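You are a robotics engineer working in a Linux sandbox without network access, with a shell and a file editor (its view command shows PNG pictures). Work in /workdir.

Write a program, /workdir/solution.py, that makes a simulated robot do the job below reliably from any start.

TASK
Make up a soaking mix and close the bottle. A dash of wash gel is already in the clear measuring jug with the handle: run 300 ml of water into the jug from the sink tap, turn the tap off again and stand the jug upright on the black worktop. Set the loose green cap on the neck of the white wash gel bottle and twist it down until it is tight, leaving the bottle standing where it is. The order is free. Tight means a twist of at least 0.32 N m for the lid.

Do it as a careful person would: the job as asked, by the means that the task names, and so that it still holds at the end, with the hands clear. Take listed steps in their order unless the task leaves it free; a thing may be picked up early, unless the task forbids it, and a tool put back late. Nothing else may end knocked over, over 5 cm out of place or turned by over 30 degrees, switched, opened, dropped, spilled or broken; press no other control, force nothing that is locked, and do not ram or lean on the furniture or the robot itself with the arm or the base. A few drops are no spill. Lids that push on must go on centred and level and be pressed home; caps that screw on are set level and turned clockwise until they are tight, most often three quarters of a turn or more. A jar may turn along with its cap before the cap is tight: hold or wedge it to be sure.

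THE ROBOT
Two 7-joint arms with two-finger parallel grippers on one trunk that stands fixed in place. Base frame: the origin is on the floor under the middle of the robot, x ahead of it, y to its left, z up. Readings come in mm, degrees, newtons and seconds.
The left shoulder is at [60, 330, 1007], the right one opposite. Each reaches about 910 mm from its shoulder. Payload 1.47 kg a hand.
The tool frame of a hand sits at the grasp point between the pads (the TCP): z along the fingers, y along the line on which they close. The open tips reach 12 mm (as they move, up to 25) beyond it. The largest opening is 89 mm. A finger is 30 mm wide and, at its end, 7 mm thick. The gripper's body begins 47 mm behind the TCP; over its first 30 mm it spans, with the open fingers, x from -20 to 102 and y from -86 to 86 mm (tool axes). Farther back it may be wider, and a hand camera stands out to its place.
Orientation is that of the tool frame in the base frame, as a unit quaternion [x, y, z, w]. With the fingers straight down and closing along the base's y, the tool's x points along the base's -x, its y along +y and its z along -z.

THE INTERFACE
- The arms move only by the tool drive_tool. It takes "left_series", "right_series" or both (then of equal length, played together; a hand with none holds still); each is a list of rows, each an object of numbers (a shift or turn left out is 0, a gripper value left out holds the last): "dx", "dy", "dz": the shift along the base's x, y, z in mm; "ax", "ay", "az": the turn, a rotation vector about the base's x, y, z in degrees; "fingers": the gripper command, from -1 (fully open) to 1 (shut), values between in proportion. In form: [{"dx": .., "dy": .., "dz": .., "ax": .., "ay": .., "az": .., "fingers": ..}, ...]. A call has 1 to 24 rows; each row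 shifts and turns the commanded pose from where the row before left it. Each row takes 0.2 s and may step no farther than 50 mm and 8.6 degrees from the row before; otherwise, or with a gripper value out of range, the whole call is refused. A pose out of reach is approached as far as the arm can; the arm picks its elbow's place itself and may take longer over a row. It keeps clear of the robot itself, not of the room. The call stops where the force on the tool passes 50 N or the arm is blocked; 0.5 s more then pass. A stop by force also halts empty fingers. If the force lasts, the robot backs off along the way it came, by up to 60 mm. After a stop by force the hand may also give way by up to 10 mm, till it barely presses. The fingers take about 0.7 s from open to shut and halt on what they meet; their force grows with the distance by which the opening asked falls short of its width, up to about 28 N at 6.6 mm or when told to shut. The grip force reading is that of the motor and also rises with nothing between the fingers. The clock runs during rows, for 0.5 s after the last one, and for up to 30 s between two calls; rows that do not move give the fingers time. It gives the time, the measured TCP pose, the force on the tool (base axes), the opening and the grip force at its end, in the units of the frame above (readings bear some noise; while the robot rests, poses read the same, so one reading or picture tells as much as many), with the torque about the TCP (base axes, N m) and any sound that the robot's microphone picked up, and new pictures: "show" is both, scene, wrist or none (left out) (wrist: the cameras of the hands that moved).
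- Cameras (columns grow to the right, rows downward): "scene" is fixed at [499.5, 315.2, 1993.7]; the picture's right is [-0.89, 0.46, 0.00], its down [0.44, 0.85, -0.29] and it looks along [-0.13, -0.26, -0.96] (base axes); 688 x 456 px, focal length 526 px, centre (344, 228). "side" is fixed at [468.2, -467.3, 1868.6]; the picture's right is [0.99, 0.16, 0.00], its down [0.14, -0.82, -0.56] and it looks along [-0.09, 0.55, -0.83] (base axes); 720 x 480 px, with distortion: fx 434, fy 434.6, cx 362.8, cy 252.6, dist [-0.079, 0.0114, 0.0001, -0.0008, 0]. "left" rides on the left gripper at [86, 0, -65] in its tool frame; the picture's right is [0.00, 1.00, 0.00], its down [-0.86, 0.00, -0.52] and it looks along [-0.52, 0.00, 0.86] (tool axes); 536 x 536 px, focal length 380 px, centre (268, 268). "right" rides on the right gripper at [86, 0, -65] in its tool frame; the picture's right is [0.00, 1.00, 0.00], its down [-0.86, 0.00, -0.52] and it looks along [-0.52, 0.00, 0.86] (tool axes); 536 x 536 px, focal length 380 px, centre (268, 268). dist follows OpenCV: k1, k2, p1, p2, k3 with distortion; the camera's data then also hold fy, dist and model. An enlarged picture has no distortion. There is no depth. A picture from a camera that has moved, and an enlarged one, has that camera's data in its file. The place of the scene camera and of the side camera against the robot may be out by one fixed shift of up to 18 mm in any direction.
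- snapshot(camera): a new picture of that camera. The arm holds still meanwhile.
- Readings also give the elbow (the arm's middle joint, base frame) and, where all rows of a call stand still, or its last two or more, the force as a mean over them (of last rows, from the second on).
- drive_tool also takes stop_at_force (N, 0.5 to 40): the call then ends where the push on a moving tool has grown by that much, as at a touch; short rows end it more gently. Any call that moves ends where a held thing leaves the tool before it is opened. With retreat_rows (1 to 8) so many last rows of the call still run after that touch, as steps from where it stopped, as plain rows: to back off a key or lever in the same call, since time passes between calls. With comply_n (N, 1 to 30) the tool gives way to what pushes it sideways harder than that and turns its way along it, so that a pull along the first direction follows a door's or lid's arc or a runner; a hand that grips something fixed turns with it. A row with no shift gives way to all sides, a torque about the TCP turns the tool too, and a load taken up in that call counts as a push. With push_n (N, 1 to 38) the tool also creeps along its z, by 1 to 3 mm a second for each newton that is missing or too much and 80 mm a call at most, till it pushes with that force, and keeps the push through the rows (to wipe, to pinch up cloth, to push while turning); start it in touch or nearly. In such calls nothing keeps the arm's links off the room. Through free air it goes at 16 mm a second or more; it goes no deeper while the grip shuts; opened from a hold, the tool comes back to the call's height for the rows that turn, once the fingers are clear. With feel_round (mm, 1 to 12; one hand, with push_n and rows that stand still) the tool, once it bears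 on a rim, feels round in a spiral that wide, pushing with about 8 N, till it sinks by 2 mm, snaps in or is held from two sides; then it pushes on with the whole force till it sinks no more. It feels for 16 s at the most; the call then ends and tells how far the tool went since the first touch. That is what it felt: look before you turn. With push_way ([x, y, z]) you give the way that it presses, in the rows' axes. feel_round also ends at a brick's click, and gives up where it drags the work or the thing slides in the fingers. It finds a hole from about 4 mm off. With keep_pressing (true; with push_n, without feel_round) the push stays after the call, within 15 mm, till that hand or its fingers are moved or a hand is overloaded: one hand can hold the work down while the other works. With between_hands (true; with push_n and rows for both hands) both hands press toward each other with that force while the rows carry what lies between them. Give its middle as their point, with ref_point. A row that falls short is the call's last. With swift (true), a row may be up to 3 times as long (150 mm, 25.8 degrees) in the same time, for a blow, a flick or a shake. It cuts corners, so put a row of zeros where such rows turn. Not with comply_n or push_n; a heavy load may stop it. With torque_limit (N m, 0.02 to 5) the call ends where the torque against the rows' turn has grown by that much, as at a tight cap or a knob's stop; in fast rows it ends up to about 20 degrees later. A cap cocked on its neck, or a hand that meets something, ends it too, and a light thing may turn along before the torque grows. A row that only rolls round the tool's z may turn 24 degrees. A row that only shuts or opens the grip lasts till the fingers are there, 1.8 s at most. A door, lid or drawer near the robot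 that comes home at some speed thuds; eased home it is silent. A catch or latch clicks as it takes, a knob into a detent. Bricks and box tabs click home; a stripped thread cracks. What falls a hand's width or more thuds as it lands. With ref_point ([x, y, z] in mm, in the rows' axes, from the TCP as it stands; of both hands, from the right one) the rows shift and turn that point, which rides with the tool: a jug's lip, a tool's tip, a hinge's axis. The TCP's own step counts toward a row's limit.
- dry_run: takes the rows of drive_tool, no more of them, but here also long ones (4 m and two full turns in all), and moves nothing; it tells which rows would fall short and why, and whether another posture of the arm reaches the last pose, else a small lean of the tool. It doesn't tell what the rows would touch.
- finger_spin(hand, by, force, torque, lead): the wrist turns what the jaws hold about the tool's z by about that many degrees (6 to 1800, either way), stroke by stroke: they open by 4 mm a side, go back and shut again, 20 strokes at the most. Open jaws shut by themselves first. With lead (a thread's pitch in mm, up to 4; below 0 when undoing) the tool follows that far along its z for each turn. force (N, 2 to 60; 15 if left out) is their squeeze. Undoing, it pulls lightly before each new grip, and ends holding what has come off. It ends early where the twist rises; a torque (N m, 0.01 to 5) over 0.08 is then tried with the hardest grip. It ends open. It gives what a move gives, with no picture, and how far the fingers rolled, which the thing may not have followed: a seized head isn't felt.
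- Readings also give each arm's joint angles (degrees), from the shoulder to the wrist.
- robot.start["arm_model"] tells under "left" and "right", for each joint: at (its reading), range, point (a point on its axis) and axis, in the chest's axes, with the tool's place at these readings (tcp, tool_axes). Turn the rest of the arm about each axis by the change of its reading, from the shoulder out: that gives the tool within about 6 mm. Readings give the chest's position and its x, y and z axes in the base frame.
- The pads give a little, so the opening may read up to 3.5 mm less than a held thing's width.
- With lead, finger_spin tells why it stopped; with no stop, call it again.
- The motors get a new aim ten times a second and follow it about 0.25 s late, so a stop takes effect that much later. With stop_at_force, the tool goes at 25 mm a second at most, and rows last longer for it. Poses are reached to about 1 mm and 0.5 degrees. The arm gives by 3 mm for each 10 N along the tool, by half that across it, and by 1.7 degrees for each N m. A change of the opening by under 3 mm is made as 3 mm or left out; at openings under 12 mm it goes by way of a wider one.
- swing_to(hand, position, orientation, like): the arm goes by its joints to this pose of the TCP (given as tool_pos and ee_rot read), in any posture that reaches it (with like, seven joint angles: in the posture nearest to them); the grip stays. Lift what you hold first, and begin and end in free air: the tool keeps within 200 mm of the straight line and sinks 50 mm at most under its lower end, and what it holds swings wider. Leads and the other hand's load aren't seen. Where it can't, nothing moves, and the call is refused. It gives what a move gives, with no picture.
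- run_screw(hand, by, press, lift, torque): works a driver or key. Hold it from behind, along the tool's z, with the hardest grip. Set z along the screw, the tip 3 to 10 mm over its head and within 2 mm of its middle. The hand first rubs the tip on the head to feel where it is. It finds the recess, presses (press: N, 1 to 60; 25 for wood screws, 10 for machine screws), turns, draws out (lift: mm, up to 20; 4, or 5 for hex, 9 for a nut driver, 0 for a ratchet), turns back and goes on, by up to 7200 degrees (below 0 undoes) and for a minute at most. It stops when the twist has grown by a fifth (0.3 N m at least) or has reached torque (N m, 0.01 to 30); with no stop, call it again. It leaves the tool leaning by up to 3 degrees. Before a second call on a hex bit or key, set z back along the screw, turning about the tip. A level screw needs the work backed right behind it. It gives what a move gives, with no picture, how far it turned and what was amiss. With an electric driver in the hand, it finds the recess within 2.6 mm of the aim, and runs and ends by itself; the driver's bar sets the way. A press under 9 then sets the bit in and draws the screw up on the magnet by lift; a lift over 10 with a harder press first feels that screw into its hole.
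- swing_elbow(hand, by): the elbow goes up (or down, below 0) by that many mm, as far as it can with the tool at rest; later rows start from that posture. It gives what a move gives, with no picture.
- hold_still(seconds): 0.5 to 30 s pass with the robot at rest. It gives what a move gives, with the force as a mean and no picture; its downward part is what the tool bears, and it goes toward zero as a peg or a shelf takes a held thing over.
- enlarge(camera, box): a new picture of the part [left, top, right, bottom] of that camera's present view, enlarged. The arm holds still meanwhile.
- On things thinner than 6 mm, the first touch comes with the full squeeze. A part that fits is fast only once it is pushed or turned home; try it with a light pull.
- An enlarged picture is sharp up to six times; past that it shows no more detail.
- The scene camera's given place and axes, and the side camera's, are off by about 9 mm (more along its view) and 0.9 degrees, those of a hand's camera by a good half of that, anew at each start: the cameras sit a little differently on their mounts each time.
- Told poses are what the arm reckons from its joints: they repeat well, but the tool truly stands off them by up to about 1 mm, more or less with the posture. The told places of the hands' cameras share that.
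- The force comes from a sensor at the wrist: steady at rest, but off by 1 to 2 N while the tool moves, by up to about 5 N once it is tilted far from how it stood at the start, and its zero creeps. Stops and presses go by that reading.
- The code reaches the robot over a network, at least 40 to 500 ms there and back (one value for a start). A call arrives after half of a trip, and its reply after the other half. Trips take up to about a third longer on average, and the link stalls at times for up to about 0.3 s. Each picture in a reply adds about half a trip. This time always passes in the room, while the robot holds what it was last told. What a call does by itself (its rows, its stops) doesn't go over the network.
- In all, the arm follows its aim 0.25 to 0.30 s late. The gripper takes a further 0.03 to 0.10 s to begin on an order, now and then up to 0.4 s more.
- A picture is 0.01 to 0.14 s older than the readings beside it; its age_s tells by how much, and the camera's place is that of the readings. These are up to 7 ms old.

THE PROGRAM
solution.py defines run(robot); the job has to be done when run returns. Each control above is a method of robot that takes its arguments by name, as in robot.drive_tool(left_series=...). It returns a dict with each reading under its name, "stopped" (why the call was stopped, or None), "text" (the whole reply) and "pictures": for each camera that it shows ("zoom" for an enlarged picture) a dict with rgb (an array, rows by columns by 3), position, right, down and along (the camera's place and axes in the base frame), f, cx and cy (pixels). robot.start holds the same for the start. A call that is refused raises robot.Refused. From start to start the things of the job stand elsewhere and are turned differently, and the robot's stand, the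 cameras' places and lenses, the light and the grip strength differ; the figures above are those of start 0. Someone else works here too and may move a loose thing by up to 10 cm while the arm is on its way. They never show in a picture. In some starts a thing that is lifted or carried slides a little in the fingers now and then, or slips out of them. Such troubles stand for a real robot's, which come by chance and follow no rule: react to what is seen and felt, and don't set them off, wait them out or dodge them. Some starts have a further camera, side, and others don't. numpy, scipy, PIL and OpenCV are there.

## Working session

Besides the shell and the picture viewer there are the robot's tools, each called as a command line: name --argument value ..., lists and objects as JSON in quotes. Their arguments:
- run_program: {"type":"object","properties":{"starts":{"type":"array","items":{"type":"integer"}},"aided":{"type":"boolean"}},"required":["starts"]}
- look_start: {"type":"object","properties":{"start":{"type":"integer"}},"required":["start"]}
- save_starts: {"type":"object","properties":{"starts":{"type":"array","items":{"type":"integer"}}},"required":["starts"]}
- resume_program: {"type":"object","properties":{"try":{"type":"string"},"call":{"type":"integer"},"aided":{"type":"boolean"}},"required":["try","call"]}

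Start 0 reads:
time: 0.0
left_tool_pos: [272.1, 169.4, 1321.5]
left_ee_rot: [0.0, 1.0, 0.0, 0.0]
left_wrist_force: [0.0, 0.0, 0.0]
left_wrist_torque: [0.0, 0.0, 0.0]
left_finger_gap: 88.7
left_grasp_force: 0.0
left_joint angles: [46.6, -17.9, -5.7, 71.2, -2.1, 126.6, -140.1]
left_elbow: [36.0, 363.1, 1302.1]
right_tool_pos: [308.7, -85.3, 1294.8]
right_ee_rot: [0.001, 1.0, 0.0, 0.0]
right_wrist_force: [0.0, 0.0, 0.0]
right_wrist_torque: [0.0, 0.0, 0.0]
right_finger_gap: 88.7
right_grasp_force: 0.1
right_joint angles: [33.8, -7.5, 8.8, 67.6, 1.3, 119.8, -136.7]
right_elbow: [66.0, -316.0, 1303.9]
chest position: [0.1, -0.0, 1007.1]
chest axes: [[1.0, -0.0002, 0.0], [0.0002, 1.0, 0.0], [0.0, 0.0, 1.0]]
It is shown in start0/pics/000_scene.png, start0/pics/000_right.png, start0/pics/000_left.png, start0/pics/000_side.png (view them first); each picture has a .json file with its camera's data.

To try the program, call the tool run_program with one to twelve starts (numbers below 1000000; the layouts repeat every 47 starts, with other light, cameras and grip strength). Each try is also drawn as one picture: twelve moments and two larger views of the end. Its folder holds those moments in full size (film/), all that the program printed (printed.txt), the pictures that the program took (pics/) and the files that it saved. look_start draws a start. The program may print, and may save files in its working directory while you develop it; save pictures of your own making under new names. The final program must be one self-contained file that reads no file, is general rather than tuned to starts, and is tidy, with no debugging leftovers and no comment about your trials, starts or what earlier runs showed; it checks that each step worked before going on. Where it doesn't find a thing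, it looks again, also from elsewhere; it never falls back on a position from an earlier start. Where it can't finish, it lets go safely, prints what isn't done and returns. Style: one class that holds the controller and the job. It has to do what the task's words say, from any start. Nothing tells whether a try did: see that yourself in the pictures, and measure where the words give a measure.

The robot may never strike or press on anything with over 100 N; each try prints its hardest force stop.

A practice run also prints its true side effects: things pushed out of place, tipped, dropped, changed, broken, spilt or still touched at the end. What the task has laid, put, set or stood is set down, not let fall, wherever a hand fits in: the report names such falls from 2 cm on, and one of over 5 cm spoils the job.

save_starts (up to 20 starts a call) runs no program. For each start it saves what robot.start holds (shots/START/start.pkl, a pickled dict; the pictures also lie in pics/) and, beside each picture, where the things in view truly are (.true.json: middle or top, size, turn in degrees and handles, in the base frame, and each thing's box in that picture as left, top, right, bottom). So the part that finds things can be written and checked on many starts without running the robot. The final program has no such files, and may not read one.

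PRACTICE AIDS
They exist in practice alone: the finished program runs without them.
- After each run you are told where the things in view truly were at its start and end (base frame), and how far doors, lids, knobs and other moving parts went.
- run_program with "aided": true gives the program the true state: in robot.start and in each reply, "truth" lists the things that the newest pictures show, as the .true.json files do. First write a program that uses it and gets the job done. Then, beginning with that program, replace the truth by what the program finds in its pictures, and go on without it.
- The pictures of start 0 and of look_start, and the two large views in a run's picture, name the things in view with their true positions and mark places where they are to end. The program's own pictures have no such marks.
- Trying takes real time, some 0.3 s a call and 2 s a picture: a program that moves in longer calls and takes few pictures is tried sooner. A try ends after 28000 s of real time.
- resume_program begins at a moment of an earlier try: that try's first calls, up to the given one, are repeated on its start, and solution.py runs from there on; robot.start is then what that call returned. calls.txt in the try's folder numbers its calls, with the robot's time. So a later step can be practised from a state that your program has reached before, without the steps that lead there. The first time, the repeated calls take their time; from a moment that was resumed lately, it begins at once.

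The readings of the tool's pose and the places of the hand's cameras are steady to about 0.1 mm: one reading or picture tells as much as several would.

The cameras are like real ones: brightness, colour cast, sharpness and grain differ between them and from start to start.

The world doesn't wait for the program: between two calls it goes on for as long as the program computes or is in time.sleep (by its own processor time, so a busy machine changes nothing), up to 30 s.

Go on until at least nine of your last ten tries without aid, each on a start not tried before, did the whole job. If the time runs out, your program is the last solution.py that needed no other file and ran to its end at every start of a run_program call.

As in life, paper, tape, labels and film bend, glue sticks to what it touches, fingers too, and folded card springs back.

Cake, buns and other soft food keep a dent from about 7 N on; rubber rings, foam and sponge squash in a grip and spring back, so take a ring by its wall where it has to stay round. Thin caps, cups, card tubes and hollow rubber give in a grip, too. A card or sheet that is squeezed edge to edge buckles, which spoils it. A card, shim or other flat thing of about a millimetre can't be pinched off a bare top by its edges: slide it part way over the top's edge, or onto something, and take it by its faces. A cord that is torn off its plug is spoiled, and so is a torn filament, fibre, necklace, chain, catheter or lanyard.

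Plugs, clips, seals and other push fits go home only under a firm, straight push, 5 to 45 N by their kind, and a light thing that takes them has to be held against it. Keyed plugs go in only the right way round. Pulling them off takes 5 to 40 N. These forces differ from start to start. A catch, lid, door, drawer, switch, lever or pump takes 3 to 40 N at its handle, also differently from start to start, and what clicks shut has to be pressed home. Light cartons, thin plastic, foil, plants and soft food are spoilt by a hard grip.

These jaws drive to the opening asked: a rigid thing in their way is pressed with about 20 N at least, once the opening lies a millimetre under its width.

```bash
cd /workdir; ls -laR . | head -50; cat start0/pics/*.json; nproc; free -g; python3 -c "import cv2, numpy, scipy; print(cv2.__version__, numpy.__version__, scipy.__version__)"
```

```text
.:
total 16
drwxr-xr-x  4 agent agent 4096 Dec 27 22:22 .
drwxr-xr-x 22 root  root  4096 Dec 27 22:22 ..
drwxr-xr-x  2 agent agent 4096 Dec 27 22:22 pics
drwxr-xr-x  3 agent agent 4096 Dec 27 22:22 start0

./pics:
total 8
drwxr-xr-x 2 agent agent 4096 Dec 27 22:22 .
drwxr-xr-x 4 agent agent 4096 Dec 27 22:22 ..

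./start0:
total 12
drwxr-xr-x 3 agent agent 4096 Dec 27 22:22 .
drwxr-xr-x 4 agent agent 4096 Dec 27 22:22 ..
drwxr-xr-x 2 agent agent 4096 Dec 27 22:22 pics

./start0/pics:
total 1616
drwxr-xr-x 2 agent agent   4096 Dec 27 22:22 .
drwxr-xr-x 3 agent agent   4096 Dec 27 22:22 ..
-rw-r--r-- 1 agent agent    191 Jan  1  1970 000_left.json
-rw-r--r-- 1 agent agent 373709 Jan  1  1970 000_left.png
-rw-r--r-- 1 agent agent    192 Jan  1  1970 000_right.json
-rw-r--r-- 1 agent agent 325222 Jan  1  1970 000_right.png
-rw-r--r-- 1 agent agent    193 Jan  1  1970 000_scene.json
-rw-r--r-- 1 agent agent 510880 Jan  1  1970 000_scene.png
-rw-r--r-- 1 agent agent    274 Jan  1  1970 000_side.json
-rw-r--r-- 1 agent agent 411515 Jan  1  1970 000_side.png
{"position": [185.5, 169.2, 1386.3], "right": [0.0002, 1.0, -0.002], "down": [0.8559, 0.0009, 0.517], "along": [0.517, -0.0018, -0.8559], "f": 380.3, "cx": 268.0, "cy": 268.0, "age_s": 0.015}{"position": [223.5, -85.2, 1358.9], "right": [0.0011, 1.0, -0.001], "down": [0.856, -0.0004, 0.5171], "along": [0.5171, -0.0015, -0.856], "f": 380.3, "cx": 268.0, "cy": 268.0, "age_s": 0.023}{"position": [499.5, 315.2, 1993.7], "right": [-0.8874, 0.4611, 0.0], "down": [0.4413, 0.8492, -0.29], "along": [-0.1337, -0.2573, -0.957], "f": 526.1, "cx": 344.0, "cy": 228.0, "age_s": 0.021}{"position": [468.2, -467.3, 1868.6], "right": [0.9864, 0.1642, 0.0], "down": [0.1359, -0.8164, -0.5612], "along": [-0.0921, 0.5536, -0.8277], "f": 434.0, "cx": 362.8, "cy": 252.6, "fy": 434.6, "dist": [-0.079, 0.0114, 0.0001, -0.0008, 0], "model": "radial", "age_s": 0.039}2
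               total        used        free      shared  buff/cache   available
Mem:               3           0           3           0           0           3
Swap:              0           0           0
4.12.0 2.3.5 1.16.1
```

View /workdir/start0/pics/000_scene.png

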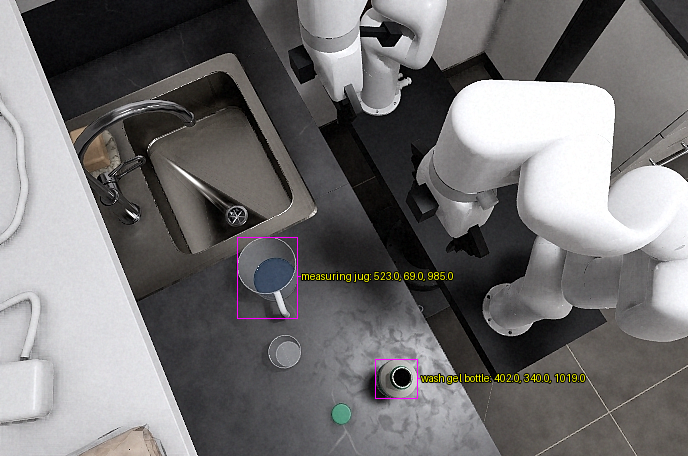

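View /workdir/start0/pics/000_side.png

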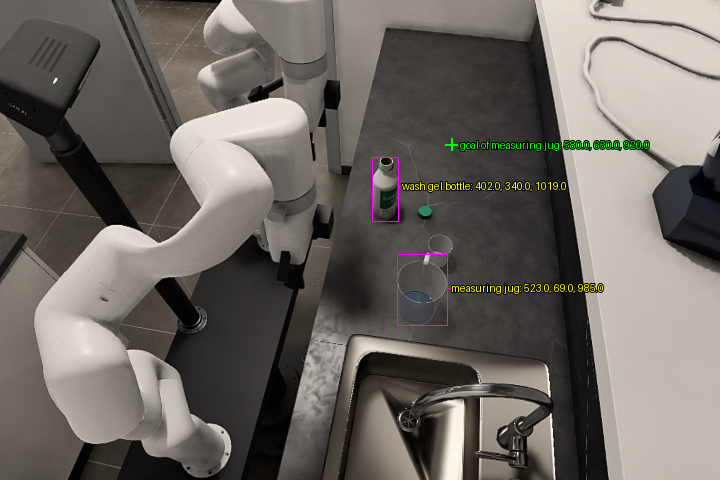

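View /workdir/start0/pics/000_left.png

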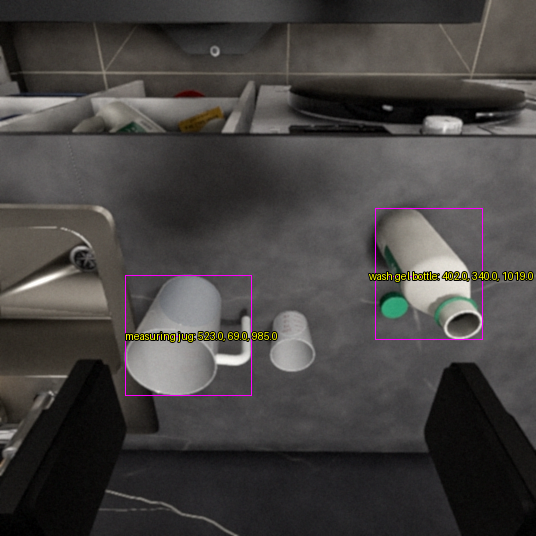

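View /workdir/start0/pics/000_right.png

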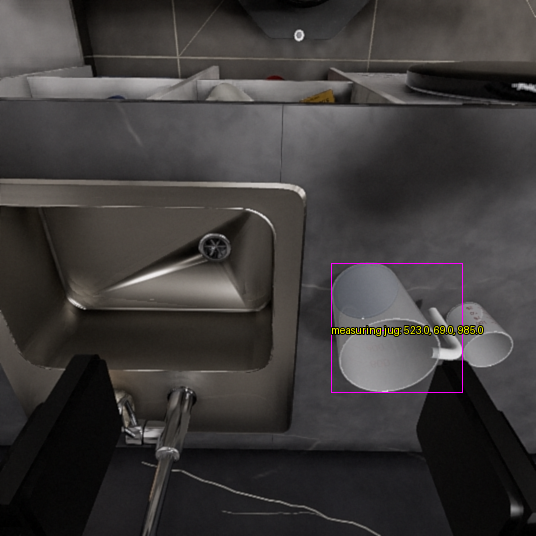

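save_starts --starts '[0,1,2,3,4,5,6,7,8,9,10,11,12,13,14,15,16,17,18,19]'

```text
shots/0: start.pkl, pics/000_scene.true.json, pics/000_right.true.json, pics/000_left.true.json, pics/000_side.true.json
shots/1: start.pkl, pics/000_scene.true.json, pics/000_right.true.json, pics/000_left.true.json, pics/000_side.true.json
shots/2: start.pkl, pics/000_scene.true.json, pics/000_right.true.json, pics/000_left.true.json, pics/000_side.true.json
shots/3: start.pkl, pics/000_scene.true.json, pics/000_right.true.json, pics/000_left.true.json, pics/000_side.true.json
shots/4: start.pkl, pics/000_scene.true.json, pics/000_right.true.json, pics/000_left.true.json, pics/000_side.true.json
shots/5: start.pkl, pics/000_scene.true.json, pics/000_right.true.json, pics/000_left.true.json, pics/000_side.true.json
shots/6: start.pkl, pics/000_scene.true.json, pics/000_right.true.json, pics/000_left.true.json, pics/000_side.true.json
shots/7: start.pkl, pics/000_scene.true.json, pics/000_right.true.json, pics/000_left.true.json, pics/000_side.true.json
shots/8: start.pkl, pics/000_scene.true.json, pics/000_right.true.json, pics/000_left.true.json
shots/9: start.pkl, pics/000_scene.true.json, pics/000_right.true.json, pics/000_left.true.json, pics/000_side.true.json
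shots/10: start.pkl, pics/000_scene.true.json, pics/000_right.true.json, pics/000_left.true.json
shots/11: start.pkl, pics/000_scene.true.json, pics/000_right.true.json, pics/000_left.true.json
shots/12: start.pkl, pics/000_scene.true.json, pics/000_right.true.json, pics/000_left.true.json, pics/000_side.true.json
shots/13: start.pkl, pics/000_scene.true.json, pics/000_right.true.json, pics/000_left.true.json, pics/000_side.true.json
shots/14: start.pkl, pics/000_scene.true.json, pics/000_right.true.json, pics/000_left.true.json, pics/000_side.true.json
shots/15: start.pkl, pics/000_scene.true.json, pics/000_right.true.json, pics/000_left.true.json, pics/000_side.true.json
shots/16: start.pkl, pics/000_scene.true.json, pics/000_right.true.json, pics/000_left.true.json
shots/17: start.pkl, pics/000_scene.true.json, pics/000_right.true.json, pics/000_left.true.json, pics/000_side.true.json
shots/18: start.pkl, pics/000_scene.true.json, pics/000_right.true.json, pics/000_left.true.json, pics/000_side.true.json
shots/19: start.pkl, pics/000_scene.true.json, pics/000_right.true.json, pics/000_left.true.json, pics/000_side.true.json
```

```bash
cd /workdir; ls shots/0 shots/0/pics; cat shots/0/pics/000_scene.true.json; echo; python3 -c "
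import pickle,pprint
s=pickle.load(open('shots/0/start.pkl','rb'))
for k,v in s.items():
    if k=='pictures':
        for c,p in v.items(): print(c,{a:(b.shape if a=='rgb' else b) for a,b in p.items()})
    else: print(k, repr(v))
"; pip list 2>/dev/null
```

```text
shots/0:
pics
start.pkl

shots/0/pics:
000_left.json
000_left.png
000_left.true.json
000_right.json
000_right.png
000_right.true.json
000_scene.json
000_scene.png
000_scene.true.json
000_side.json
000_side.png
000_side.true.json
{"time_s": 0.0, "things": [{"name": "measuring jug", "centre": [523.0, 69.0, 985.0], "size": [151.0, 107.0, 130.0], "yaw": 83.0, "tilt": 0, "foot_top_z": [920.0, 1050.0], "box": [237, 237, 297, 318]}, {"name": "black worktop", "top": [580.0, 650.0, 920.0], "size": [1240.0, 540.0], "yaw": -90.0}, {"name": "wash gel bottle", "centre": [402.0, 340.0, 1019.0], "size": [66.0, 66.0, 198.0], "yaw": 64.0, "tilt": 0, "foot_top_z": [920.0, 1118.0], "box": [375, 359, 417, 398]}]}
stopped None
text 'time: 0.0\nleft_tool_pos: [272.1, 169.4, 1321.5]\nleft_ee_rot: [0.0, 1.0, 0.0, 0.0]\nleft_wrist_force: [0.0, 0.0, 0.0]\nleft_wrist_torque: [0.0, 0.0, 0.0]\nleft_finger_gap: 88.7\nleft_grasp_force: 0.0\nleft_joint angles: [46.6, -17.9, -5.7, 71.2, -2.1, 126.6, -140.1]\nleft_elbow: [36.0, 363.1, 1302.1]\nright_tool_pos: [308.7, -85.3, 1294.8]\nright_ee_rot: [0.001, 1.0, 0.0, 0.0]\nright_wrist_force: [0.0, 0.0, 0.0]\nright_wrist_torque: [0.0, 0.0, 0.0]\nright_finger_gap: 88.7\nright_grasp_force: 0.1\nright_joint angles: [33.8, -7.5, 8.8, 67.6, 1.3, 119.8, -136.7]\nright_elbow: [66.0, -316.0, 1303.9]\nchest position: [0.1, -0.0, 1007.1]\nchest axes: [[1.0, -0.0002, 0.0], [0.0002, 1.0, 0.0], [0.0, 0.0, 1.0]]'
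time 0.0
left_tool_pos [272.1, 169.4, 1321.5]
left_ee_rot [0.0, 1.0, 0.0, 0.0]
left_wrist_force [0.0, 0.0, 0.0]
left_wrist_torque [0.0, 0.0, 0.0]
left_finger_gap 88.7
left_grasp_force 0.0
left_joint angles [46.6, -17.9, -5.7, 71.2, -2.1, 126.6, -140.1]
left_elbow [36.0, 363.1, 1302.1]
right_tool_pos [308.7, -85.3, 1294.8]
right_ee_rot [0.001, 1.0, 0.0, 0.0]
right_wrist_force [0.0, 0.0, 0.0]
right_wrist_torque [0.0, 0.0, 0.0]
right_finger_gap 88.7
right_grasp_force 0.1
right_joint angles [33.8, -7.5, 8.8, 67.6, 1.3, 119.8, -136.7]
right_elbow [66.0, -316.0, 1303.9]
chest position [0.1, -0.0, 1007.1]
chest axes [[1.0, -0.0002, 0.0], [0.0002, 1.0, 0.0], [0.0, 0.0, 1.0]]
scene {'position': array([ 499.5,  315.2, 1993.7]), 'right': array([-0.8874,  0.4611,  0.    ]), 'down': array([ 0.4413,  0.8492, -0.29  ]), 'along': array([-0.1337, -0.2573, -0.957 ]), 'f': 526.1, 'cx': 344.0, 'cy': 228.0, 'age_s': 0.021, 'rgb': (456, 688, 3)}
right {'position': array([ 223.5,  -85.2, 1358.9]), 'right': array([ 0.0011,  1.    , -0.001 ]), 'down': array([ 8.560e-01, -4.000e-04,  5.171e-01]), 'along': array([ 0.5171, -0.0015, -0.856 ]), 'f': 380.3, 'cx': 268.0, 'cy': 268.0, 'age_s': 0.023, 'rgb': (536, 536, 3)}
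left {'position': array([ 185.5,  169.2, 1386.3]), 'right': array([ 2.e-04,  1.e+00, -2.e-03]), 'down': array([0.8559, 0.0009, 0.517 ]), 'along': array([ 0.517 , -0.0018, -0.8559]), 'f': 380.3, 'cx': 268.0, 'cy': 268.0, 'age_s': 0.015, 'rgb': (536, 536, 3)}
side {'position': array([ 468.2, -467.3, 1868.6]), 'right': array([0.9864, 0.1642, 0.    ]), 'down': array([ 0.1359, -0.8164, -0.5612]), 'along': array([-0.0921,  0.5536, -0.8277]), 'f': 434.0, 'cx': 362.8, 'cy': 252.6, 'fy': 434.6, 'dist': array([-0.079 ,  0.0114,  0.0001, -0.0008,  0.    ]), 'model': 'radial', 'age_s': 0.039, 'rgb': (480, 720, 3)}
arm_model {'left': {'at': [46.58, -17.88, -5.69, 71.21, -2.15, 126.56, -140.1], 'range': [[-175.0, 175.0], [-116.0, 118.0], [-175.0, 175.0], [-3.0, 181.0], [-175.0, 175.0], [-95.0, 178.0], [-175.0, 175.0]], 'point': [[60.0, 330.0, 0.0], [60.0, 330.0, 0.0], [-1.8, 395.3, 278.8], [36.1, 362.8, 294.9], [213.7, 218.3, 561.2], [213.7, 218.3, 561.2], [272.0, 169.5, 464.2]], 'axis': [[0.0, 0.0, -1.0], [0.7263, 0.6874, 0.0], [0.2111, -0.223, -0.9517], [0.6579, 0.7525, -0.0304], [-0.6164, 0.5148, -0.5959], [0.6413, 0.7673, -0.0004], [0.0, 0.0004, 1.0]], 'slides': [False, False, False, False, False, False, False], 'tcp': [272.0, 169.5, 314.4], 'tool_axes': [[-1.0, -0.0003, 0.0], [-0.0003, 1.0, -0.0004], [0.0, -0.0004, -1.0]]}, 'right': {'at': [33.85, -7.52, 8.83, 67.62, 1.33, 119.78, -136.69], 'range': [[-175.0, 175.0], [-116.0, 118.0], [-175.0, 175.0], [-3.0, 181.0], [-175.0, 175.0], [-95.0, 178.0], [-175.0, 175.0]], 'point': [[60.0, -330.0, 0.0], [60.0, -330.0, 0.0], [28.2, -351.3, 290.5], [66.4, -316.0, 297.3], [253.6, -137.4, 534.7], [253.6, -137.4, 534.7], [308.9, -85.3, 437.7]], 'axis': [[0.0, 0.0, 1.0], [-0.557, 0.8305, 0.0], [-0.1086, -0.0729, 0.9914], [-0.6768, 0.7359, -0.0201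], [0.6319, 0.5947, 0.4969], [-0.6854, 0.7282, 0.0001], [0.0001, 0.0003, -1.0]], 'slides': [False, False, False, False, False, False, False], 'tcp': [308.9, -85.2, 287.9], 'tool_axes': [[-1.0, 0.0008, -0.0001], [0.0008, 1.0, 0.0003], [0.0001, 0.0003, -1.0]]}}
```

```bash
cd /workdir; cat > /tmp/ov.py <<'E'
import pickle,json,glob,numpy as np,cv2,sys
def mont(ims,cols):
    h=max(i.shape[0] for i in ims);w=max(i.shape[1] for i in ims)
    rows=(len(ims)+cols-1)//cols
    M=np.zeros((rows*h,cols*w,3),np.uint8)
    for k,i in enumerate(ims): M[k//cols*h:k//cols*h+i.shape[0],k%cols*w:k%cols*w+i.shape[1]]=i
    return M
ims=[]
for n in range(20):
    s=pickle.load(open(f'shots/{n}/start.pkl','rb'))
    T={}
    for f in glob.glob(f'shots/{n}/pics/*.true.json'):
        for t in json.load(open(f))['things']: T[t['name']]=t
    print(n,s['left_tool_pos'],s['right_tool_pos'],s['chest position'],np.round(s['pictures']['scene']['position']),s['pictures']['scene']['f'],s['pictures']['scene']['rgb'].shape, s['pictures']['left']['f'])
    for k,t in T.items(): print('    ',k,t.get('centre',t.get('top')),t['size'],t['yaw'])
    im=s['pictures']['scene']['rgb'][:,:,::-1].copy()
    cv2.putText(im,str(n),(10,30),0,1,(0,255,255),2)
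    ims.append(im)
cv2.imwrite('/tmp/m0.png',mont(ims[:6],3)[:,:]);cv2.imwrite('/tmp/m1.png',mont(ims[6:12],3));cv2.imwrite('/tmp/m2.png',mont(ims[12:18],3))
E
python3 /tmp/ov.py
```

```text
0 [272.1, 169.4, 1321.5] [308.7, -85.3, 1294.8] [0.1, -0.0, 1007.1] [ 500.  315. 1994.] 526.1 (456, 688, 3) 380.3
     measuring jug [523.0, 69.0, 985.0] [151.0, 107.0, 130.0] 83.0
     black worktop [580.0, 650.0, 920.0] [1240.0, 540.0] -90.0
     wash gel bottle [402.0, 340.0, 1019.0] [66.0, 66.0, 198.0] 64.0
1 [293.4, 258.3, 1292.7] [407.9, -528.4, 1228.8] [-0.1, -0.0, 1007.1] [ 171.  849. 1436.] 626.4 (456, 688, 3) 380.3
     measuring jug [577.0, 69.0, 985.0] [151.0, 107.0, 130.0] -10.0
     black worktop [630.0, 650.0, 920.0] [1240.0, 540.0] -90.0
     wash gel bottle [588.0, 476.0, 1019.0] [66.0, 66.0, 198.0] 172.0
2 [340.0, 194.4, 1250.1] [375.2, -113.9, 1229.2] [-0.0, -0.1, 1007.1] [ 560.  199. 1998.] 496.8 (456, 688, 3) 380.3
     measuring jug [519.0, 112.0, 985.0] [151.0, 107.0, 130.0] -168.0
     black worktop [630.0, 650.0, 920.0] [1240.0, 540.0] -90.0
     wash gel bottle [578.0, 263.0, 1019.0] [66.0, 66.0, 198.0] 19.0
     lid [570.0, 350.0, 928.0] [38.0, 38.0, 16.0] -90.0
3 [300.6, 251.9, 1266.2] [320.5, -10.3, 1229.3] [-0.0, 0.0, 1006.9] [  50. 1232. 1502.] 626.4 (456, 688, 3) 380.3
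     measuring jug [508.0, 117.0, 985.0] [151.0, 107.0, 130.0] 59.0
     black worktop [580.0, 700.0, 920.0] [1240.0, 540.0] -90.0
     wash gel bottle [625.0, 461.0, 1019.0] [66.0, 66.0, 198.0] 72.0
     lid [520.0, 400.0, 928.0] [38.0, 38.0, 16.0] -90.0
4 [268.6, 174.6, 1303.3] [298.1, -117.2, 1300.7] [-0.0, 0.2, 1006.8] [ 617.  257. 1995.] 468.1 (456, 688, 3) 380.3
     measuring jug [579.0, 36.0, 985.0] [151.0, 107.0, 130.0] 37.0
     black worktop [680.0, 600.0, 920.0] [1240.0, 540.0] -90.0
     wash gel bottle [508.0, 296.0, 1019.0] [66.0, 66.0, 198.0] -175.0
5 [282.8, 149.6, 1317.1] [298.0, -117.1, 1289.7] [-0.0, 0.0, 1006.8] [ 497.  264. 1972.] 498.7 (456, 688, 3) 380.3
     measuring jug [494.0, 7.0, 985.0] [151.0, 107.0, 130.0] -65.0
     wash gel bottle [520.0, 167.0, 1019.0] [66.0, 66.0, 198.0] -59.0
6 [335.5, 202.3, 1250.9] [313.8, -64.4, 1282.3] [-0.0, 0.0, 1006.9] [ 471. -141. 1996.] 409.4 (456, 688, 3) 380.3
     measuring jug [610.0, 103.0, 985.0] [151.0, 107.0, 130.0] -96.0
     black worktop [630.0, 700.0, 920.0] [1240.0, 540.0] -90.0
     wash gel bottle [699.0, 413.0, 1019.0] [66.0, 66.0, 198.0] 37.0
     lid [570.0, 400.0, 928.0] [38.0, 38.0, 16.0] -90.0
7 [263.5, 183.4, 1322.8] [315.4, -58.6, 1228.2] [-0.0, -0.0, 1007.2] [ 690.  907. 1436.] 626.4 (456, 688, 3) 380.3
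     measuring jug [353.0, 121.0, 985.0] [151.0, 107.0, 130.0] 87.0
     wash gel bottle [435.0, 445.0, 1019.0] [66.0, 66.0, 198.0] -15.0
8 [338.5, 196.5, 1272.5] [294.9, -124.8, 1274.7] [-0.1, -0.0, 1006.9] [ 587.   44. 2023.] 616.2 (456, 688, 3) 380.3
     measuring jug [448.0, 74.0, 985.0] [151.0, 107.0, 130.0] 98.0
     black worktop [630.0, 650.0, 920.0] [1240.0, 540.0] -90.0
     wash gel bottle [580.0, 55.0, 1019.0] [66.0, 66.0, 198.0] -131.0
     lid [570.0, 350.0, 928.0] [38.0, 38.0, 16.0] -90.0
9 [319.4, 226.3, 1283.0] [316.6, -51.9, 1270.2] [-0.1, 0.1, 1007.0] [ 534.  366. 1973.] 496.6 (456, 688, 3) 380.3
     measuring jug [595.0, 75.0, 985.0] [151.0, 107.0, 130.0] -20.0
     wash gel bottle [445.0, 351.0, 1019.0] [66.0, 66.0, 198.0] -108.0
10 [343.8, 186.6, 1228.9] [371.6, -124.1, 1228.6] [-0.0, -0.0, 1006.9] [ 482.  281. 2041.] 445.3 (456, 688, 3) 380.3
     measuring jug [573.0, 5.0, 985.0] [151.0, 107.0, 130.0] 120.0
     wash gel bottle [546.0, 389.0, 1019.0] [66.0, 66.0, 198.0] 57.0
     lid [570.0, 300.0, 928.0] [38.0, 38.0, 16.0] -90.0
     dosing cup [666.0, 150.0, 955.0] [62.0, 60.0, 70.0] -90.0
11 [374.5, 113.5, 1229.1] [351.7, -171.6, 1229.0] [-0.0, 0.1, 1006.7] [ 515.  132. 2020.] 465.5 (456, 688, 3) 380.3
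     measuring jug [636.0, 12.0, 985.0] [151.0, 107.0, 130.0] 146.0
     wash gel bottle [333.0, 4.0, 1019.0] [66.0, 66.0, 198.0] 65.0
     dosing cup [614.0, 150.0, 955.0] [62.0, 60.0, 70.0] -90.0
     lid [520.0, 300.0, 928.0] [38.0, 38.0, 16.0] -90.0
12 [280.4, 154.8, 1300.0] [306.2, -94.9, 1286.0] [0.0, -0.1, 1007.1] [ 529.  384. 1963.] 480.3 (456, 688, 3) 380.3
     measuring jug [639.0, 65.0, 985.0] [151.0, 107.0, 130.0] -115.0
     wash gel bottle [671.0, 341.0, 1019.0] [66.0, 66.0, 198.0] 64.0
13 [350.9, 172.7, 1228.7] [301.1, -110.1, 1295.1] [-0.1, 0.0, 1007.0] [ 527.  242. 2018.] 488.2 (456, 688, 3) 380.3
     measuring jug [393.0, 69.0, 985.0] [151.0, 107.0, 130.0] 90.0
     black worktop [630.0, 650.0, 920.0] [1240.0, 540.0] -90.0
     wash gel bottle [472.0, 211.0, 1019.0] [66.0, 66.0, 198.0] -148.0
     dosing cup [618.0, 200.0, 955.0] [62.0, 60.0, 70.0] -90.0
     lid [570.0, 350.0, 928.0] [38.0, 38.0, 16.0] -90.0Traceback (most recent call last):
  File "/tmp/ov.py", line 15, in <module>
    for k,t in T.items(): print('    ',k,t.get('centre',t.get('top')),t['size'],t['yaw'])
                                                                      ~^^^^^^^^
KeyError: 'size'
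```

View /tmp/m0.png

```text
The path /tmp/m0.png does not exist. Please provide a valid path.
```

View /tmp/m1.png

```text
The path /tmp/m1.png does not exist. Please provide a valid path.
```

```bash
cd /workdir; sed -i "s/print('    ',k,t.get('centre',t.get('top')),t\['size'\],t\['yaw'\])/print('    ',{a:b for a,b in t.items() if a not in ('box','tilt','foot_top_z')})/" /tmp/ov.py; python3 /tmp/ov.py | tail -42
```

```text
     {'name': 'measuring jug', 'centre': [636.0, 12.0, 985.0], 'size': [151.0, 107.0, 130.0], 'yaw': 146.0}
     {'name': 'wash gel bottle', 'centre': [333.0, 4.0, 1019.0], 'size': [66.0, 66.0, 198.0], 'yaw': 65.0}
     {'name': 'dosing cup', 'centre': [614.0, 150.0, 955.0], 'size': [62.0, 60.0, 70.0], 'yaw': -90.0}
     {'name': 'lid', 'centre': [520.0, 300.0, 928.0], 'size': [38.0, 38.0, 16.0], 'yaw': -90.0}
12 [280.4, 154.8, 1300.0] [306.2, -94.9, 1286.0] [0.0, -0.1, 1007.1] [ 529.  384. 1963.] 480.3 (456, 688, 3) 380.3
     {'name': 'measuring jug', 'centre': [639.0, 65.0, 985.0], 'size': [151.0, 107.0, 130.0], 'yaw': -115.0}
     {'name': 'wash gel bottle', 'centre': [671.0, 341.0, 1019.0], 'size': [66.0, 66.0, 198.0], 'yaw': 64.0}
13 [350.9, 172.7, 1228.7] [301.1, -110.1, 1295.1] [-0.1, 0.0, 1007.0] [ 527.  242. 2018.] 488.2 (456, 688, 3) 380.3
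     {'name': 'measuring jug', 'centre': [393.0, 69.0, 985.0], 'size': [151.0, 107.0, 130.0], 'yaw': 90.0}
     {'name': 'black worktop', 'top': [630.0, 650.0, 920.0], 'size': [1240.0, 540.0], 'yaw': -90.0}
     {'name': 'wash gel bottle', 'centre': [472.0, 211.0, 1019.0], 'size': [66.0, 66.0, 198.0], 'yaw': -148.0}
     {'name': 'dosing cup', 'centre': [618.0, 200.0, 955.0], 'size': [62.0, 60.0, 70.0], 'yaw': -90.0}
     {'name': 'lid', 'centre': [570.0, 350.0, 928.0], 'size': [38.0, 38.0, 16.0], 'yaw': -90.0}
     {'name': 'tumble dryer power key', 'centre': [354.0, 174.0, 808.0], 'handles': [[351.0, 174.0, 808.0]], 'moves': 'slides', 'axis': [1.0, 0.0, 0.0], 'now': -0.0, 'shut_open': [0.0, 3.0]}
14 [281.9, 153.2, 1311.5] [287.3, -140.9, 1319.4] [-0.0, -0.2, 1006.9] [ 721.  745. 1357.] 558.5 (456, 688, 3) 380.3
     {'name': 'measuring jug', 'centre': [688.0, -35.0, 985.0], 'size': [151.0, 107.0, 130.0], 'yaw': -82.0}
     {'name': 'wash gel bottle', 'centre': [607.0, 131.0, 1019.0], 'size': [66.0, 66.0, 198.0], 'yaw': 75.0}
15 [278.3, 158.5, 1268.2] [374.0, -116.6, 1229.0] [-0.1, -0.1, 1007.1] [ 538.  261. 1969.] 474.0 (456, 688, 3) 380.3
     {'name': 'measuring jug', 'centre': [786.0, -1.0, 985.0], 'size': [151.0, 107.0, 130.0], 'yaw': 97.0}
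     {'name': 'black worktop', 'top': [680.0, 600.0, 920.0], 'size': [1240.0, 540.0], 'yaw': -90.0}
     {'name': 'wash gel bottle', 'centre': [475.0, 213.0, 1019.0], 'size': [66.0, 66.0, 198.0], 'yaw': 44.0}
16 [334.2, 203.9, 1273.7] [314.1, -64.7, 1228.8] [0.0, -0.0, 1006.9] [ 485.  224. 1986.] 519.4 (456, 688, 3) 380.3
     {'name': 'measuring jug', 'centre': [468.0, 177.0, 985.0], 'size': [151.0, 107.0, 130.0], 'yaw': -87.0}
     {'name': 'wash gel bottle', 'centre': [600.0, 263.0, 1019.0], 'size': [66.0, 66.0, 198.0], 'yaw': -64.0}
     {'name': 'lid', 'centre': [520.0, 300.0, 928.0], 'size': [38.0, 38.0, 16.0], 'yaw': -90.0}
     {'name': 'dosing cup', 'centre': [589.0, 150.0, 955.0], 'size': [62.0, 60.0, 70.0], 'yaw': -90.0}
17 [359.5, 154.7, 1228.8] [327.2, -329.6, 1228.3] [0.0, 0.1, 1006.9] [ 472.  235. 2025.] 474.4 (456, 688, 3) 380.3
     {'name': 'measuring jug', 'centre': [441.0, -11.0, 985.0], 'size': [151.0, 107.0, 130.0], 'yaw': -11.0}
     {'name': 'black worktop', 'top': [630.0, 600.0, 920.0], 'size': [1240.0, 540.0], 'yaw': -90.0}
     {'name': 'wash gel bottle', 'centre': [461.0, 306.0, 1019.0], 'size': [66.0, 66.0, 198.0], 'yaw': 161.0}
     {'name': 'lid', 'centre': [570.0, 300.0, 928.0], 'size': [38.0, 38.0, 16.0], 'yaw': -90.0}
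     {'name': 'dosing cup', 'centre': [711.0, 150.0, 955.0], 'size': [62.0, 60.0, 70.0], 'yaw': -90.0}
18 [326.0, 217.4, 1229.2] [396.9, -546.3, 1229.1] [0.0, -0.1, 1007.0] [ 701.  871. 1327.] 556.6 (456, 688, 3) 380.3
     {'name': 'measuring jug', 'centre': [723.0, 50.0, 985.0], 'size': [151.0, 107.0, 130.0], 'yaw': 37.0}
     {'name': 'wash gel bottle', 'centre': [717.0, 407.0, 1019.0], 'size': [66.0, 66.0, 198.0], 'yaw': 159.0}
     {'name': 'lid', 'centre': [570.0, 350.0, 928.0], 'size': [38.0, 38.0, 16.0], 'yaw': -90.0}
     {'name': 'tumble dryer power key', 'centre': [354.0, 173.0, 808.0], 'handles': [[352.0, 173.0, 808.0]], 'moves': 'slides', 'axis': [1.0, 0.0, 0.0], 'now': -0.0, 'shut_open': [0.0, 3.0]}
19 [365.4, 139.7, 1229.7] [374.3, -114.8, 1228.9] [0.0, 0.0, 1007.0] [ 515.  125. 2015.] 464.4 (456, 688, 3) 380.3
     {'name': 'measuring jug', 'centre': [385.0, -4.0, 985.0], 'size': [151.0, 107.0, 130.0], 'yaw': 175.0}
     {'name': 'wash gel bottle', 'centre': [491.0, 144.0, 1019.0], 'size': [66.0, 66.0, 198.0], 'yaw': 153.0}
     {'name': 'lid', 'centre': [520.0, 300.0, 928.0], 'size': [38.0, 38.0, 16.0], 'yaw': -90.0}
     {'name': 'dosing cup', 'centre': [621.0, 150.0, 955.0], 'size': [62.0, 60.0, 70.0], 'yaw': -90.0}
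```

View /tmp/m0.png

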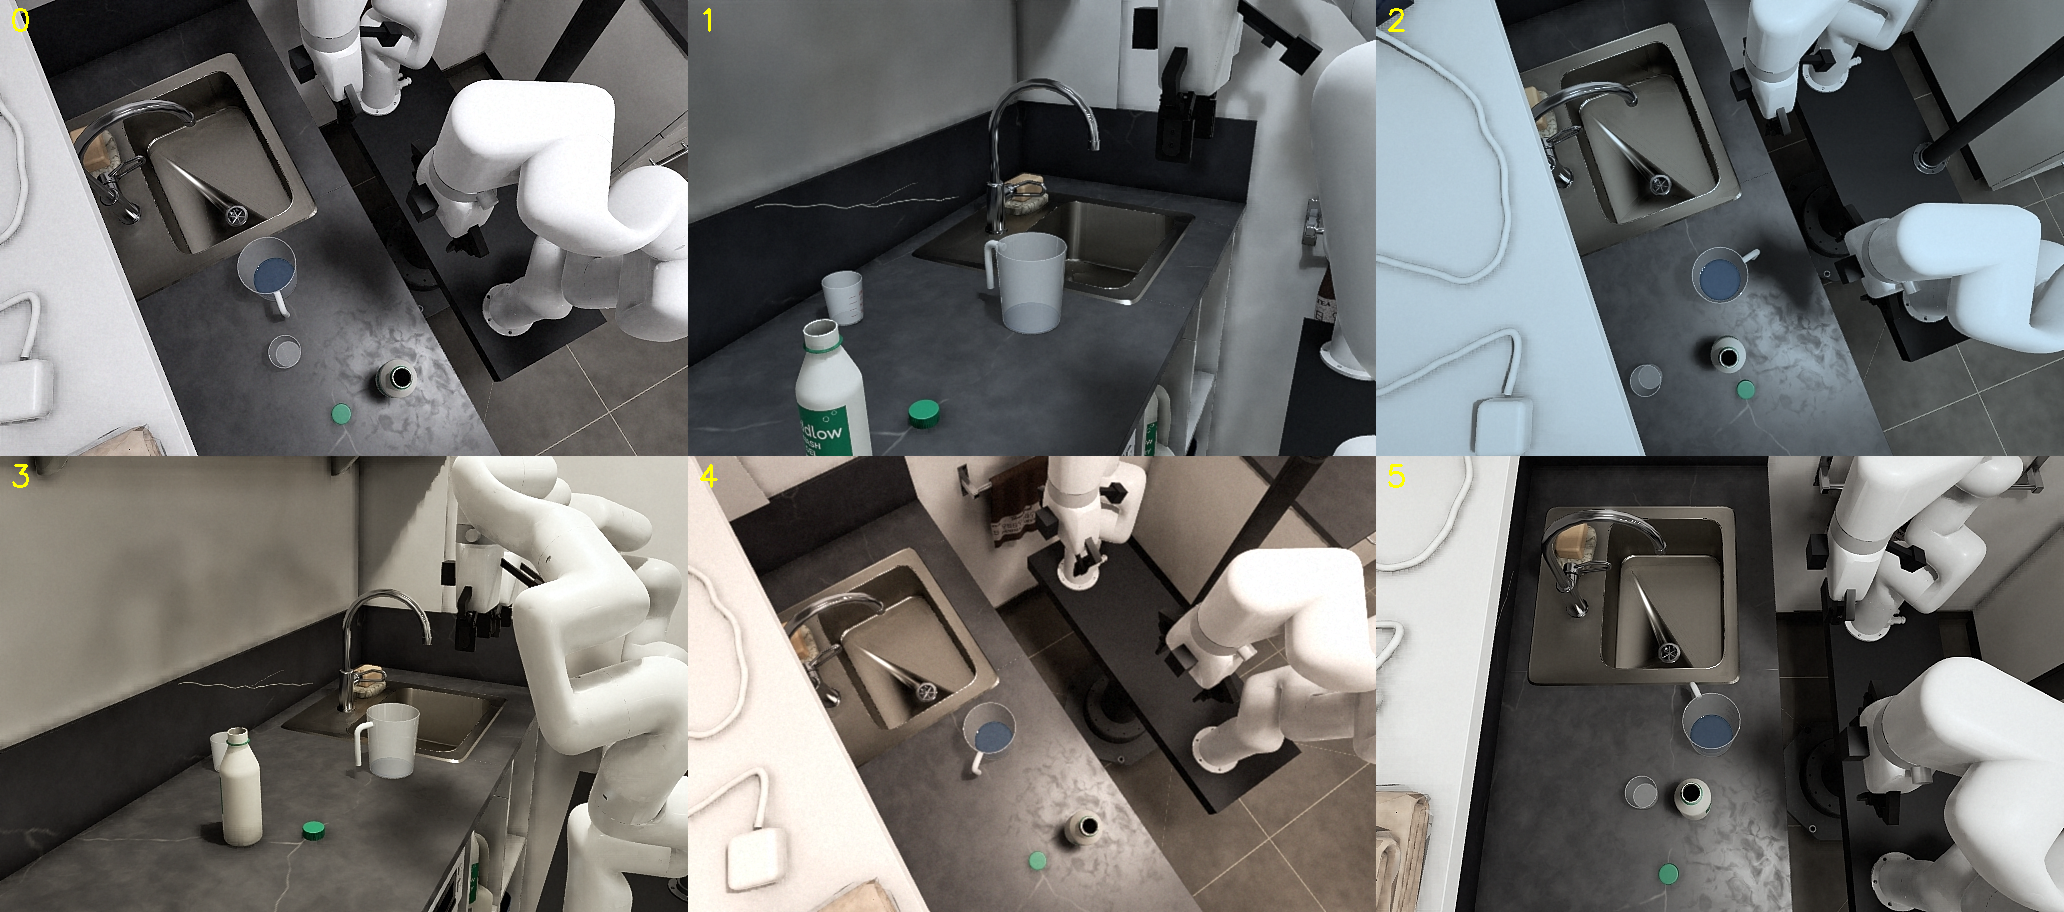

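View /tmp/m1.png

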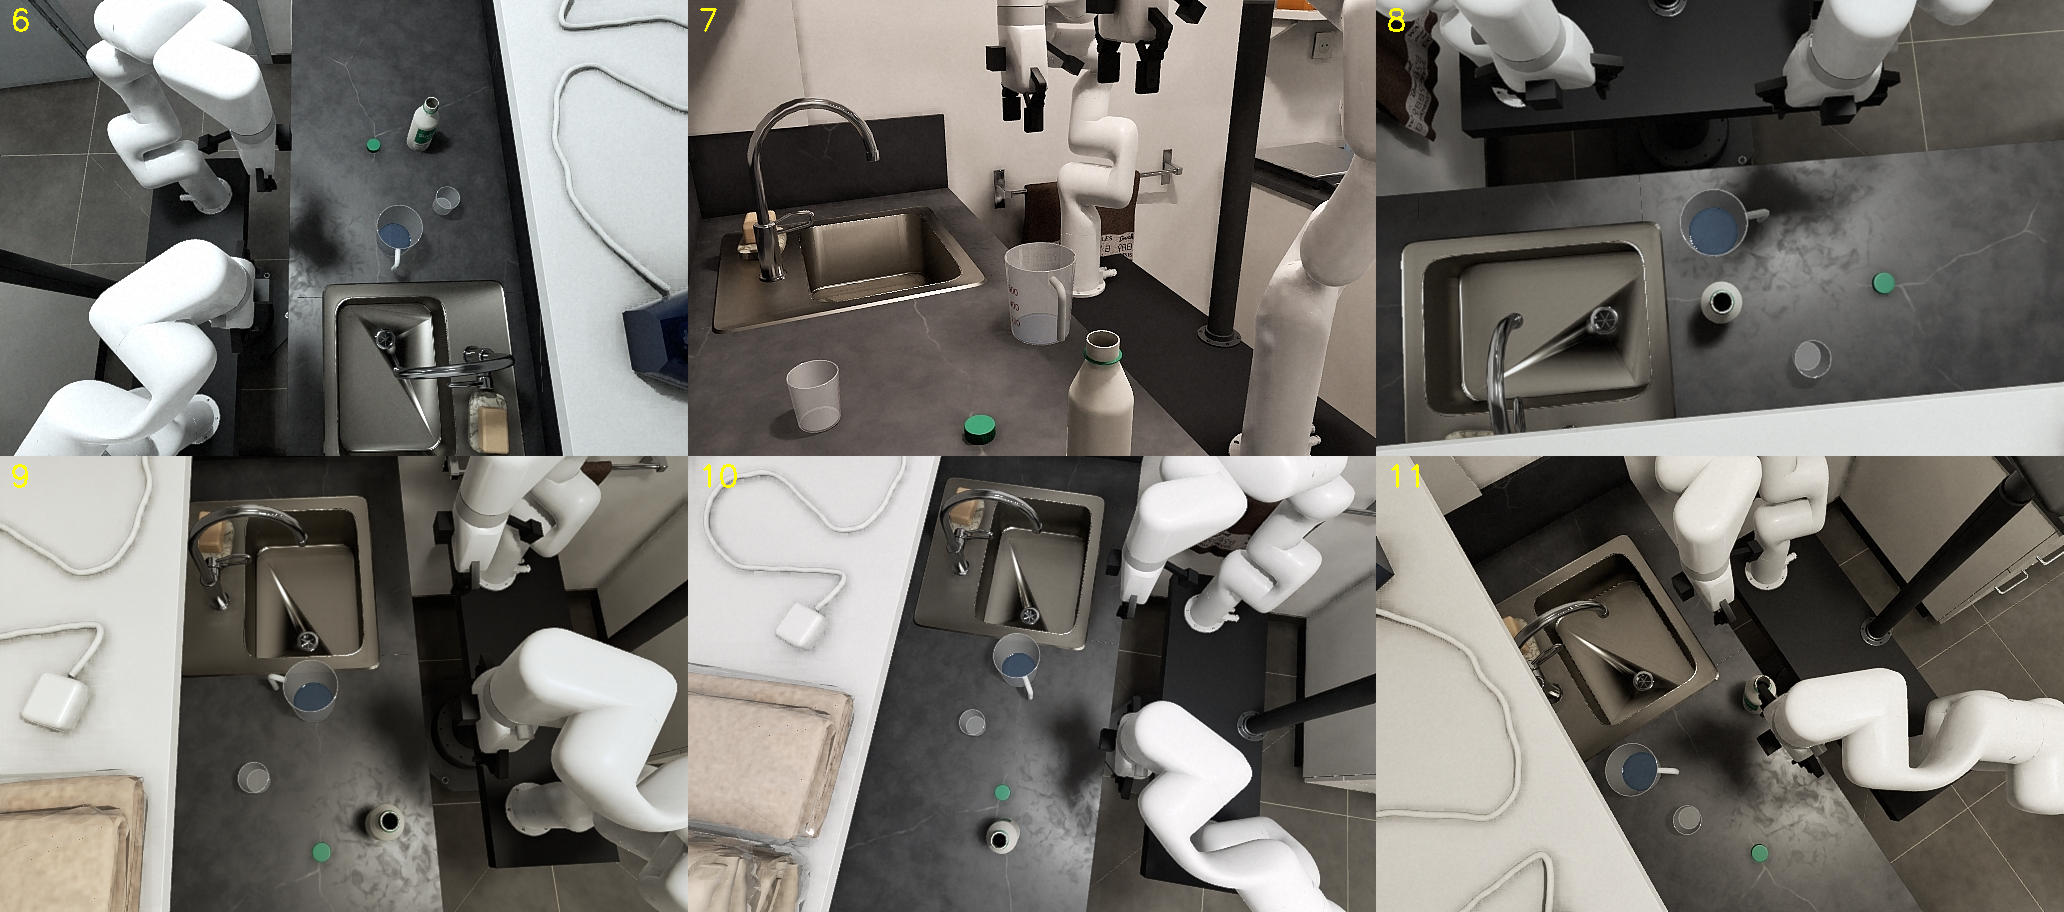

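```bash
cd /workdir; python3 - <<'E'
import json,glob
seen={}
for f in sorted(glob.glob('shots/*/pics/*.true.json')):
    for t in json.load(open(f))['things']:
        seen.setdefault(t['name'],[]).append((f,t))
for k,v in seen.items():
    print(k,len(v)); print('   ',v[0])
E
cat > solution.py <<'E'
import numpy as np, json
def run(robot):
    print(robot.start['text'])
    print(json.dumps(robot.start.get('truth')))
    print([a for a in dir(robot) if not a.startswith('_')])
    r=robot.snapshot(camera='scene'); print(r.keys()); print(r['text'])
    r=robot.enlarge(camera='scene',box=[940-688,60,1140-688,250]); print(r['text']); print({k:v for k,v in r['pictures']['zoom'].items() if k!='rgb'}, r['pictures']['zoom']['rgb'].shape)
    r=robot.enlarge(camera='scene',box=[970-688,160,1070-688,240]); print(r['text'])
    r=robot.enlarge(camera='scene',box=[970-688,220,1080-688,340]); print(r['text'])
    r=robot.dry_run(right_series=[dict(dx=100,dy=200)]); print(r)
    r=robot.hold_still(seconds=2); print(r)
    r=robot.drive_tool(right_series=[dict(dz=20)]*3,show='wrist'); print(r['text']); print(json.dumps(r.get('truth')))
E
```

```text
measuring jug 76
    ('shots/0/pics/000_left.true.json', {'name': 'measuring jug', 'centre': [523.0, 69.0, 985.0], 'size': [151.0, 107.0, 130.0], 'yaw': 83.0, 'tilt': 0, 'foot_top_z': [920.0, 1050.0], 'box': [125, 275, 251, 395]})
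black worktop 39
    ('shots/0/pics/000_left.true.json', {'name': 'black worktop', 'top': [580.0, 650.0, 920.0], 'size': [1240.0, 540.0], 'yaw': -90.0})
wash gel bottle 76
    ('shots/0/pics/000_left.true.json', {'name': 'wash gel bottle', 'centre': [402.0, 340.0, 1019.0], 'size': [66.0, 66.0, 198.0], 'yaw': 64.0, 'tilt': 0, 'foot_top_z': [920.0, 1118.0], 'box': [375, 208, 482, 339]})
lid 40
    ('shots/10/pics/000_left.true.json', {'name': 'lid', 'centre': [570.0, 300.0, 928.0], 'size': [38.0, 38.0, 16.0], 'yaw': -90.0, 'tilt': 0, 'foot_top_z': [920.0, 936.0], 'box': [336, 316, 368, 347]})
dosing cup 21
    ('shots/10/pics/000_left.true.json', {'name': 'dosing cup', 'centre': [666.0, 150.0, 955.0], 'size': [62.0, 60.0, 70.0], 'yaw': -90.0, 'tilt': 0, 'foot_top_z': [920.0, 990.0], 'box': [209, 367, 258, 438]})
tumble dryer power key 8
    ('shots/13/pics/000_left.true.json', {'name': 'tumble dryer power key', 'centre': [354.0, 174.0, 808.0], 'handles': [[351.0, 174.0, 808.0]], 'moves': 'slides', 'axis': [1.0, 0.0, 0.0], 'now': -0.0, 'shut_open': [0.0, 3.0]})
```

run_program --starts '[1]' --aided true

```text
start 1: the program ran to its end; ended at 4 s after 7 calls; force stops 0; side effects: none; picture: runs/002_start1/film.png
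truly, at the start (base frame, mm): measuring jug middle [577.0, 69.0, 985.0], turned -10.0 degrees; black worktop top [630.0, 650.0, 920.0], turned -90.0 degrees; wash gel bottle middle [588.0, 476.0, 1019.0], turned 172.0 degrees
truly, at the end (base frame, mm): measuring jug middle [577.0, 69.0, 985.0], turned -10.0 degrees; black worktop top [630.0, 650.0, 920.0], turned -90.0 degrees; wash gel bottle middle [588.0, 476.0, 1019.0], turned 172.0 degrees
 [-0.1, -0.0, 1007.1]\nchest axes: [[1.0, 0.0, 0.0], [0.0, 1.0, 0.0], [0.0, 0.0, 1.0]]', 'time': 3.1, 'left_tool_pos': [293.4, 258.3, 1292.7], 'left_ee_rot': [-0.001, 1.0, 0.0, 0.001], 'left_wrist_force': [0.0, 0.0, 0.0], 'left_mean force': [-0.01, 0.01, 0.02], 'left_wrist_torque': [0.01, -0.01, 0.0], 'left_finger_gap': 88.8, 'left_grasp_force': 0.2, 'left_joint angles': [73.8, -32.9, -25.3, 83.3, -16.8, 125.7, -137.7], 'left_elbow': [48.0, 451.0, 1278.9], 'right_tool_pos': [407.9, -528.4, 1228.8], 'right_ee_rot': [0.0, 1.0, 0.0, 0.0], 'right_wrist_force': [0.1, 0.1, 0.0], 'right_mean force': [0.0, 0.01, 0.0], 'right_wrist_torque': [-0.02, 0.01, 0.0], 'right_finger_gap': 88.8, 'right_grasp_force': 0.0, 'right_joint angles': [-36.6, -6.7, 6.1, 80.2, 0.7, 106.5, 149.7], 'right_elbow': [78.1, -336.1, 1304.1], 'chest position': [-0.1, -0.0, 1007.1], 'chest axes': [[1.0, 0.0, 0.0], [0.0, 1.0, 0.0], [0.0, 0.0, 1.0]], 'truth': [{'name': 'measuring jug', 'centre': [577.0, 69.0, 985.0], 'size': [151.0, 107.0, 130.0], 'yaw': -10.0, 'tilt': 0, 'foot_top_z': [920.0, 1050.0]}, {'name': 'black worktop', 'top': [630.0, 650.0, 920.0], 'size': [1240.0, 540.0], 'yaw': -90.0}, {'name': 'wash gel bottle', 'centre': [588.0, 476.0, 1019.0], 'size': [66.0, 66.0, 198.0], 'yaw': 172.0, 'tilt': 0, 'foot_top_z': [920.0, 1118.0]}], 'pictures':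 {}}
time: 4.2
left_tool_pos: [293.3, 258.4, 1292.7]
left_ee_rot: [-0.001, 1.0, 0.0, 0.002]
left_wrist_force: [-0.1, 0.0, 0.1]
left_wrist_torque: [-0.01, -0.01, 0.0]
left_finger_gap: 88.8
left_grasp_force: 0.0
left_joint angles: [73.8, -32.9, -25.3, 83.4, -16.8, 125.7, -137.7]
left_elbow: [48.0, 451.0, 1278.9]
right_tool_pos: [407.9, -528.5, 1289.3]
right_ee_rot: [0.0, 1.0, 0.0, 0.001]
right_wrist_force: [0.0, 0.0, 0.0]
right_wrist_torque: [0.0, 0.0, 0.0]
right_finger_gap: 88.8
right_grasp_force: 0.0
right_joint angles: [-35.7, 2.8, 6.5, 57.0, -0.4, 120.1, 150.5]
right_elbow: [118.0, -364.1, 1297.0]
right joints allow a turn about the tool's z of: [20.0, -320.0]
chest position: [-0.1, -0.0, 1007.1]
chest axes: [[1.0, 0.0, 0.0], [0.0, 1.0, 0.0], [0.0, 0.0, 1.0]]
[{"name": "measuring jug", "centre": [577.0, 69.0, 985.0], "size": [151.0, 107.0, 130.0], "yaw": -10.0, "tilt": 0, "foot_top_z": [920.0, 1050.0]}, {"name": "black worktop", "top": [630.0, 650.0, 920.0], "size": [1240.0, 540.0], "yaw": -90.0}, {"name": "wash gel bottle", "centre": [588.0, 476.0, 1019.0], "size": [66.0, 66.0, 198.0], "yaw": 172.0, "tilt": 0, "foot_top_z": [920.0, 1118.0]}]
```

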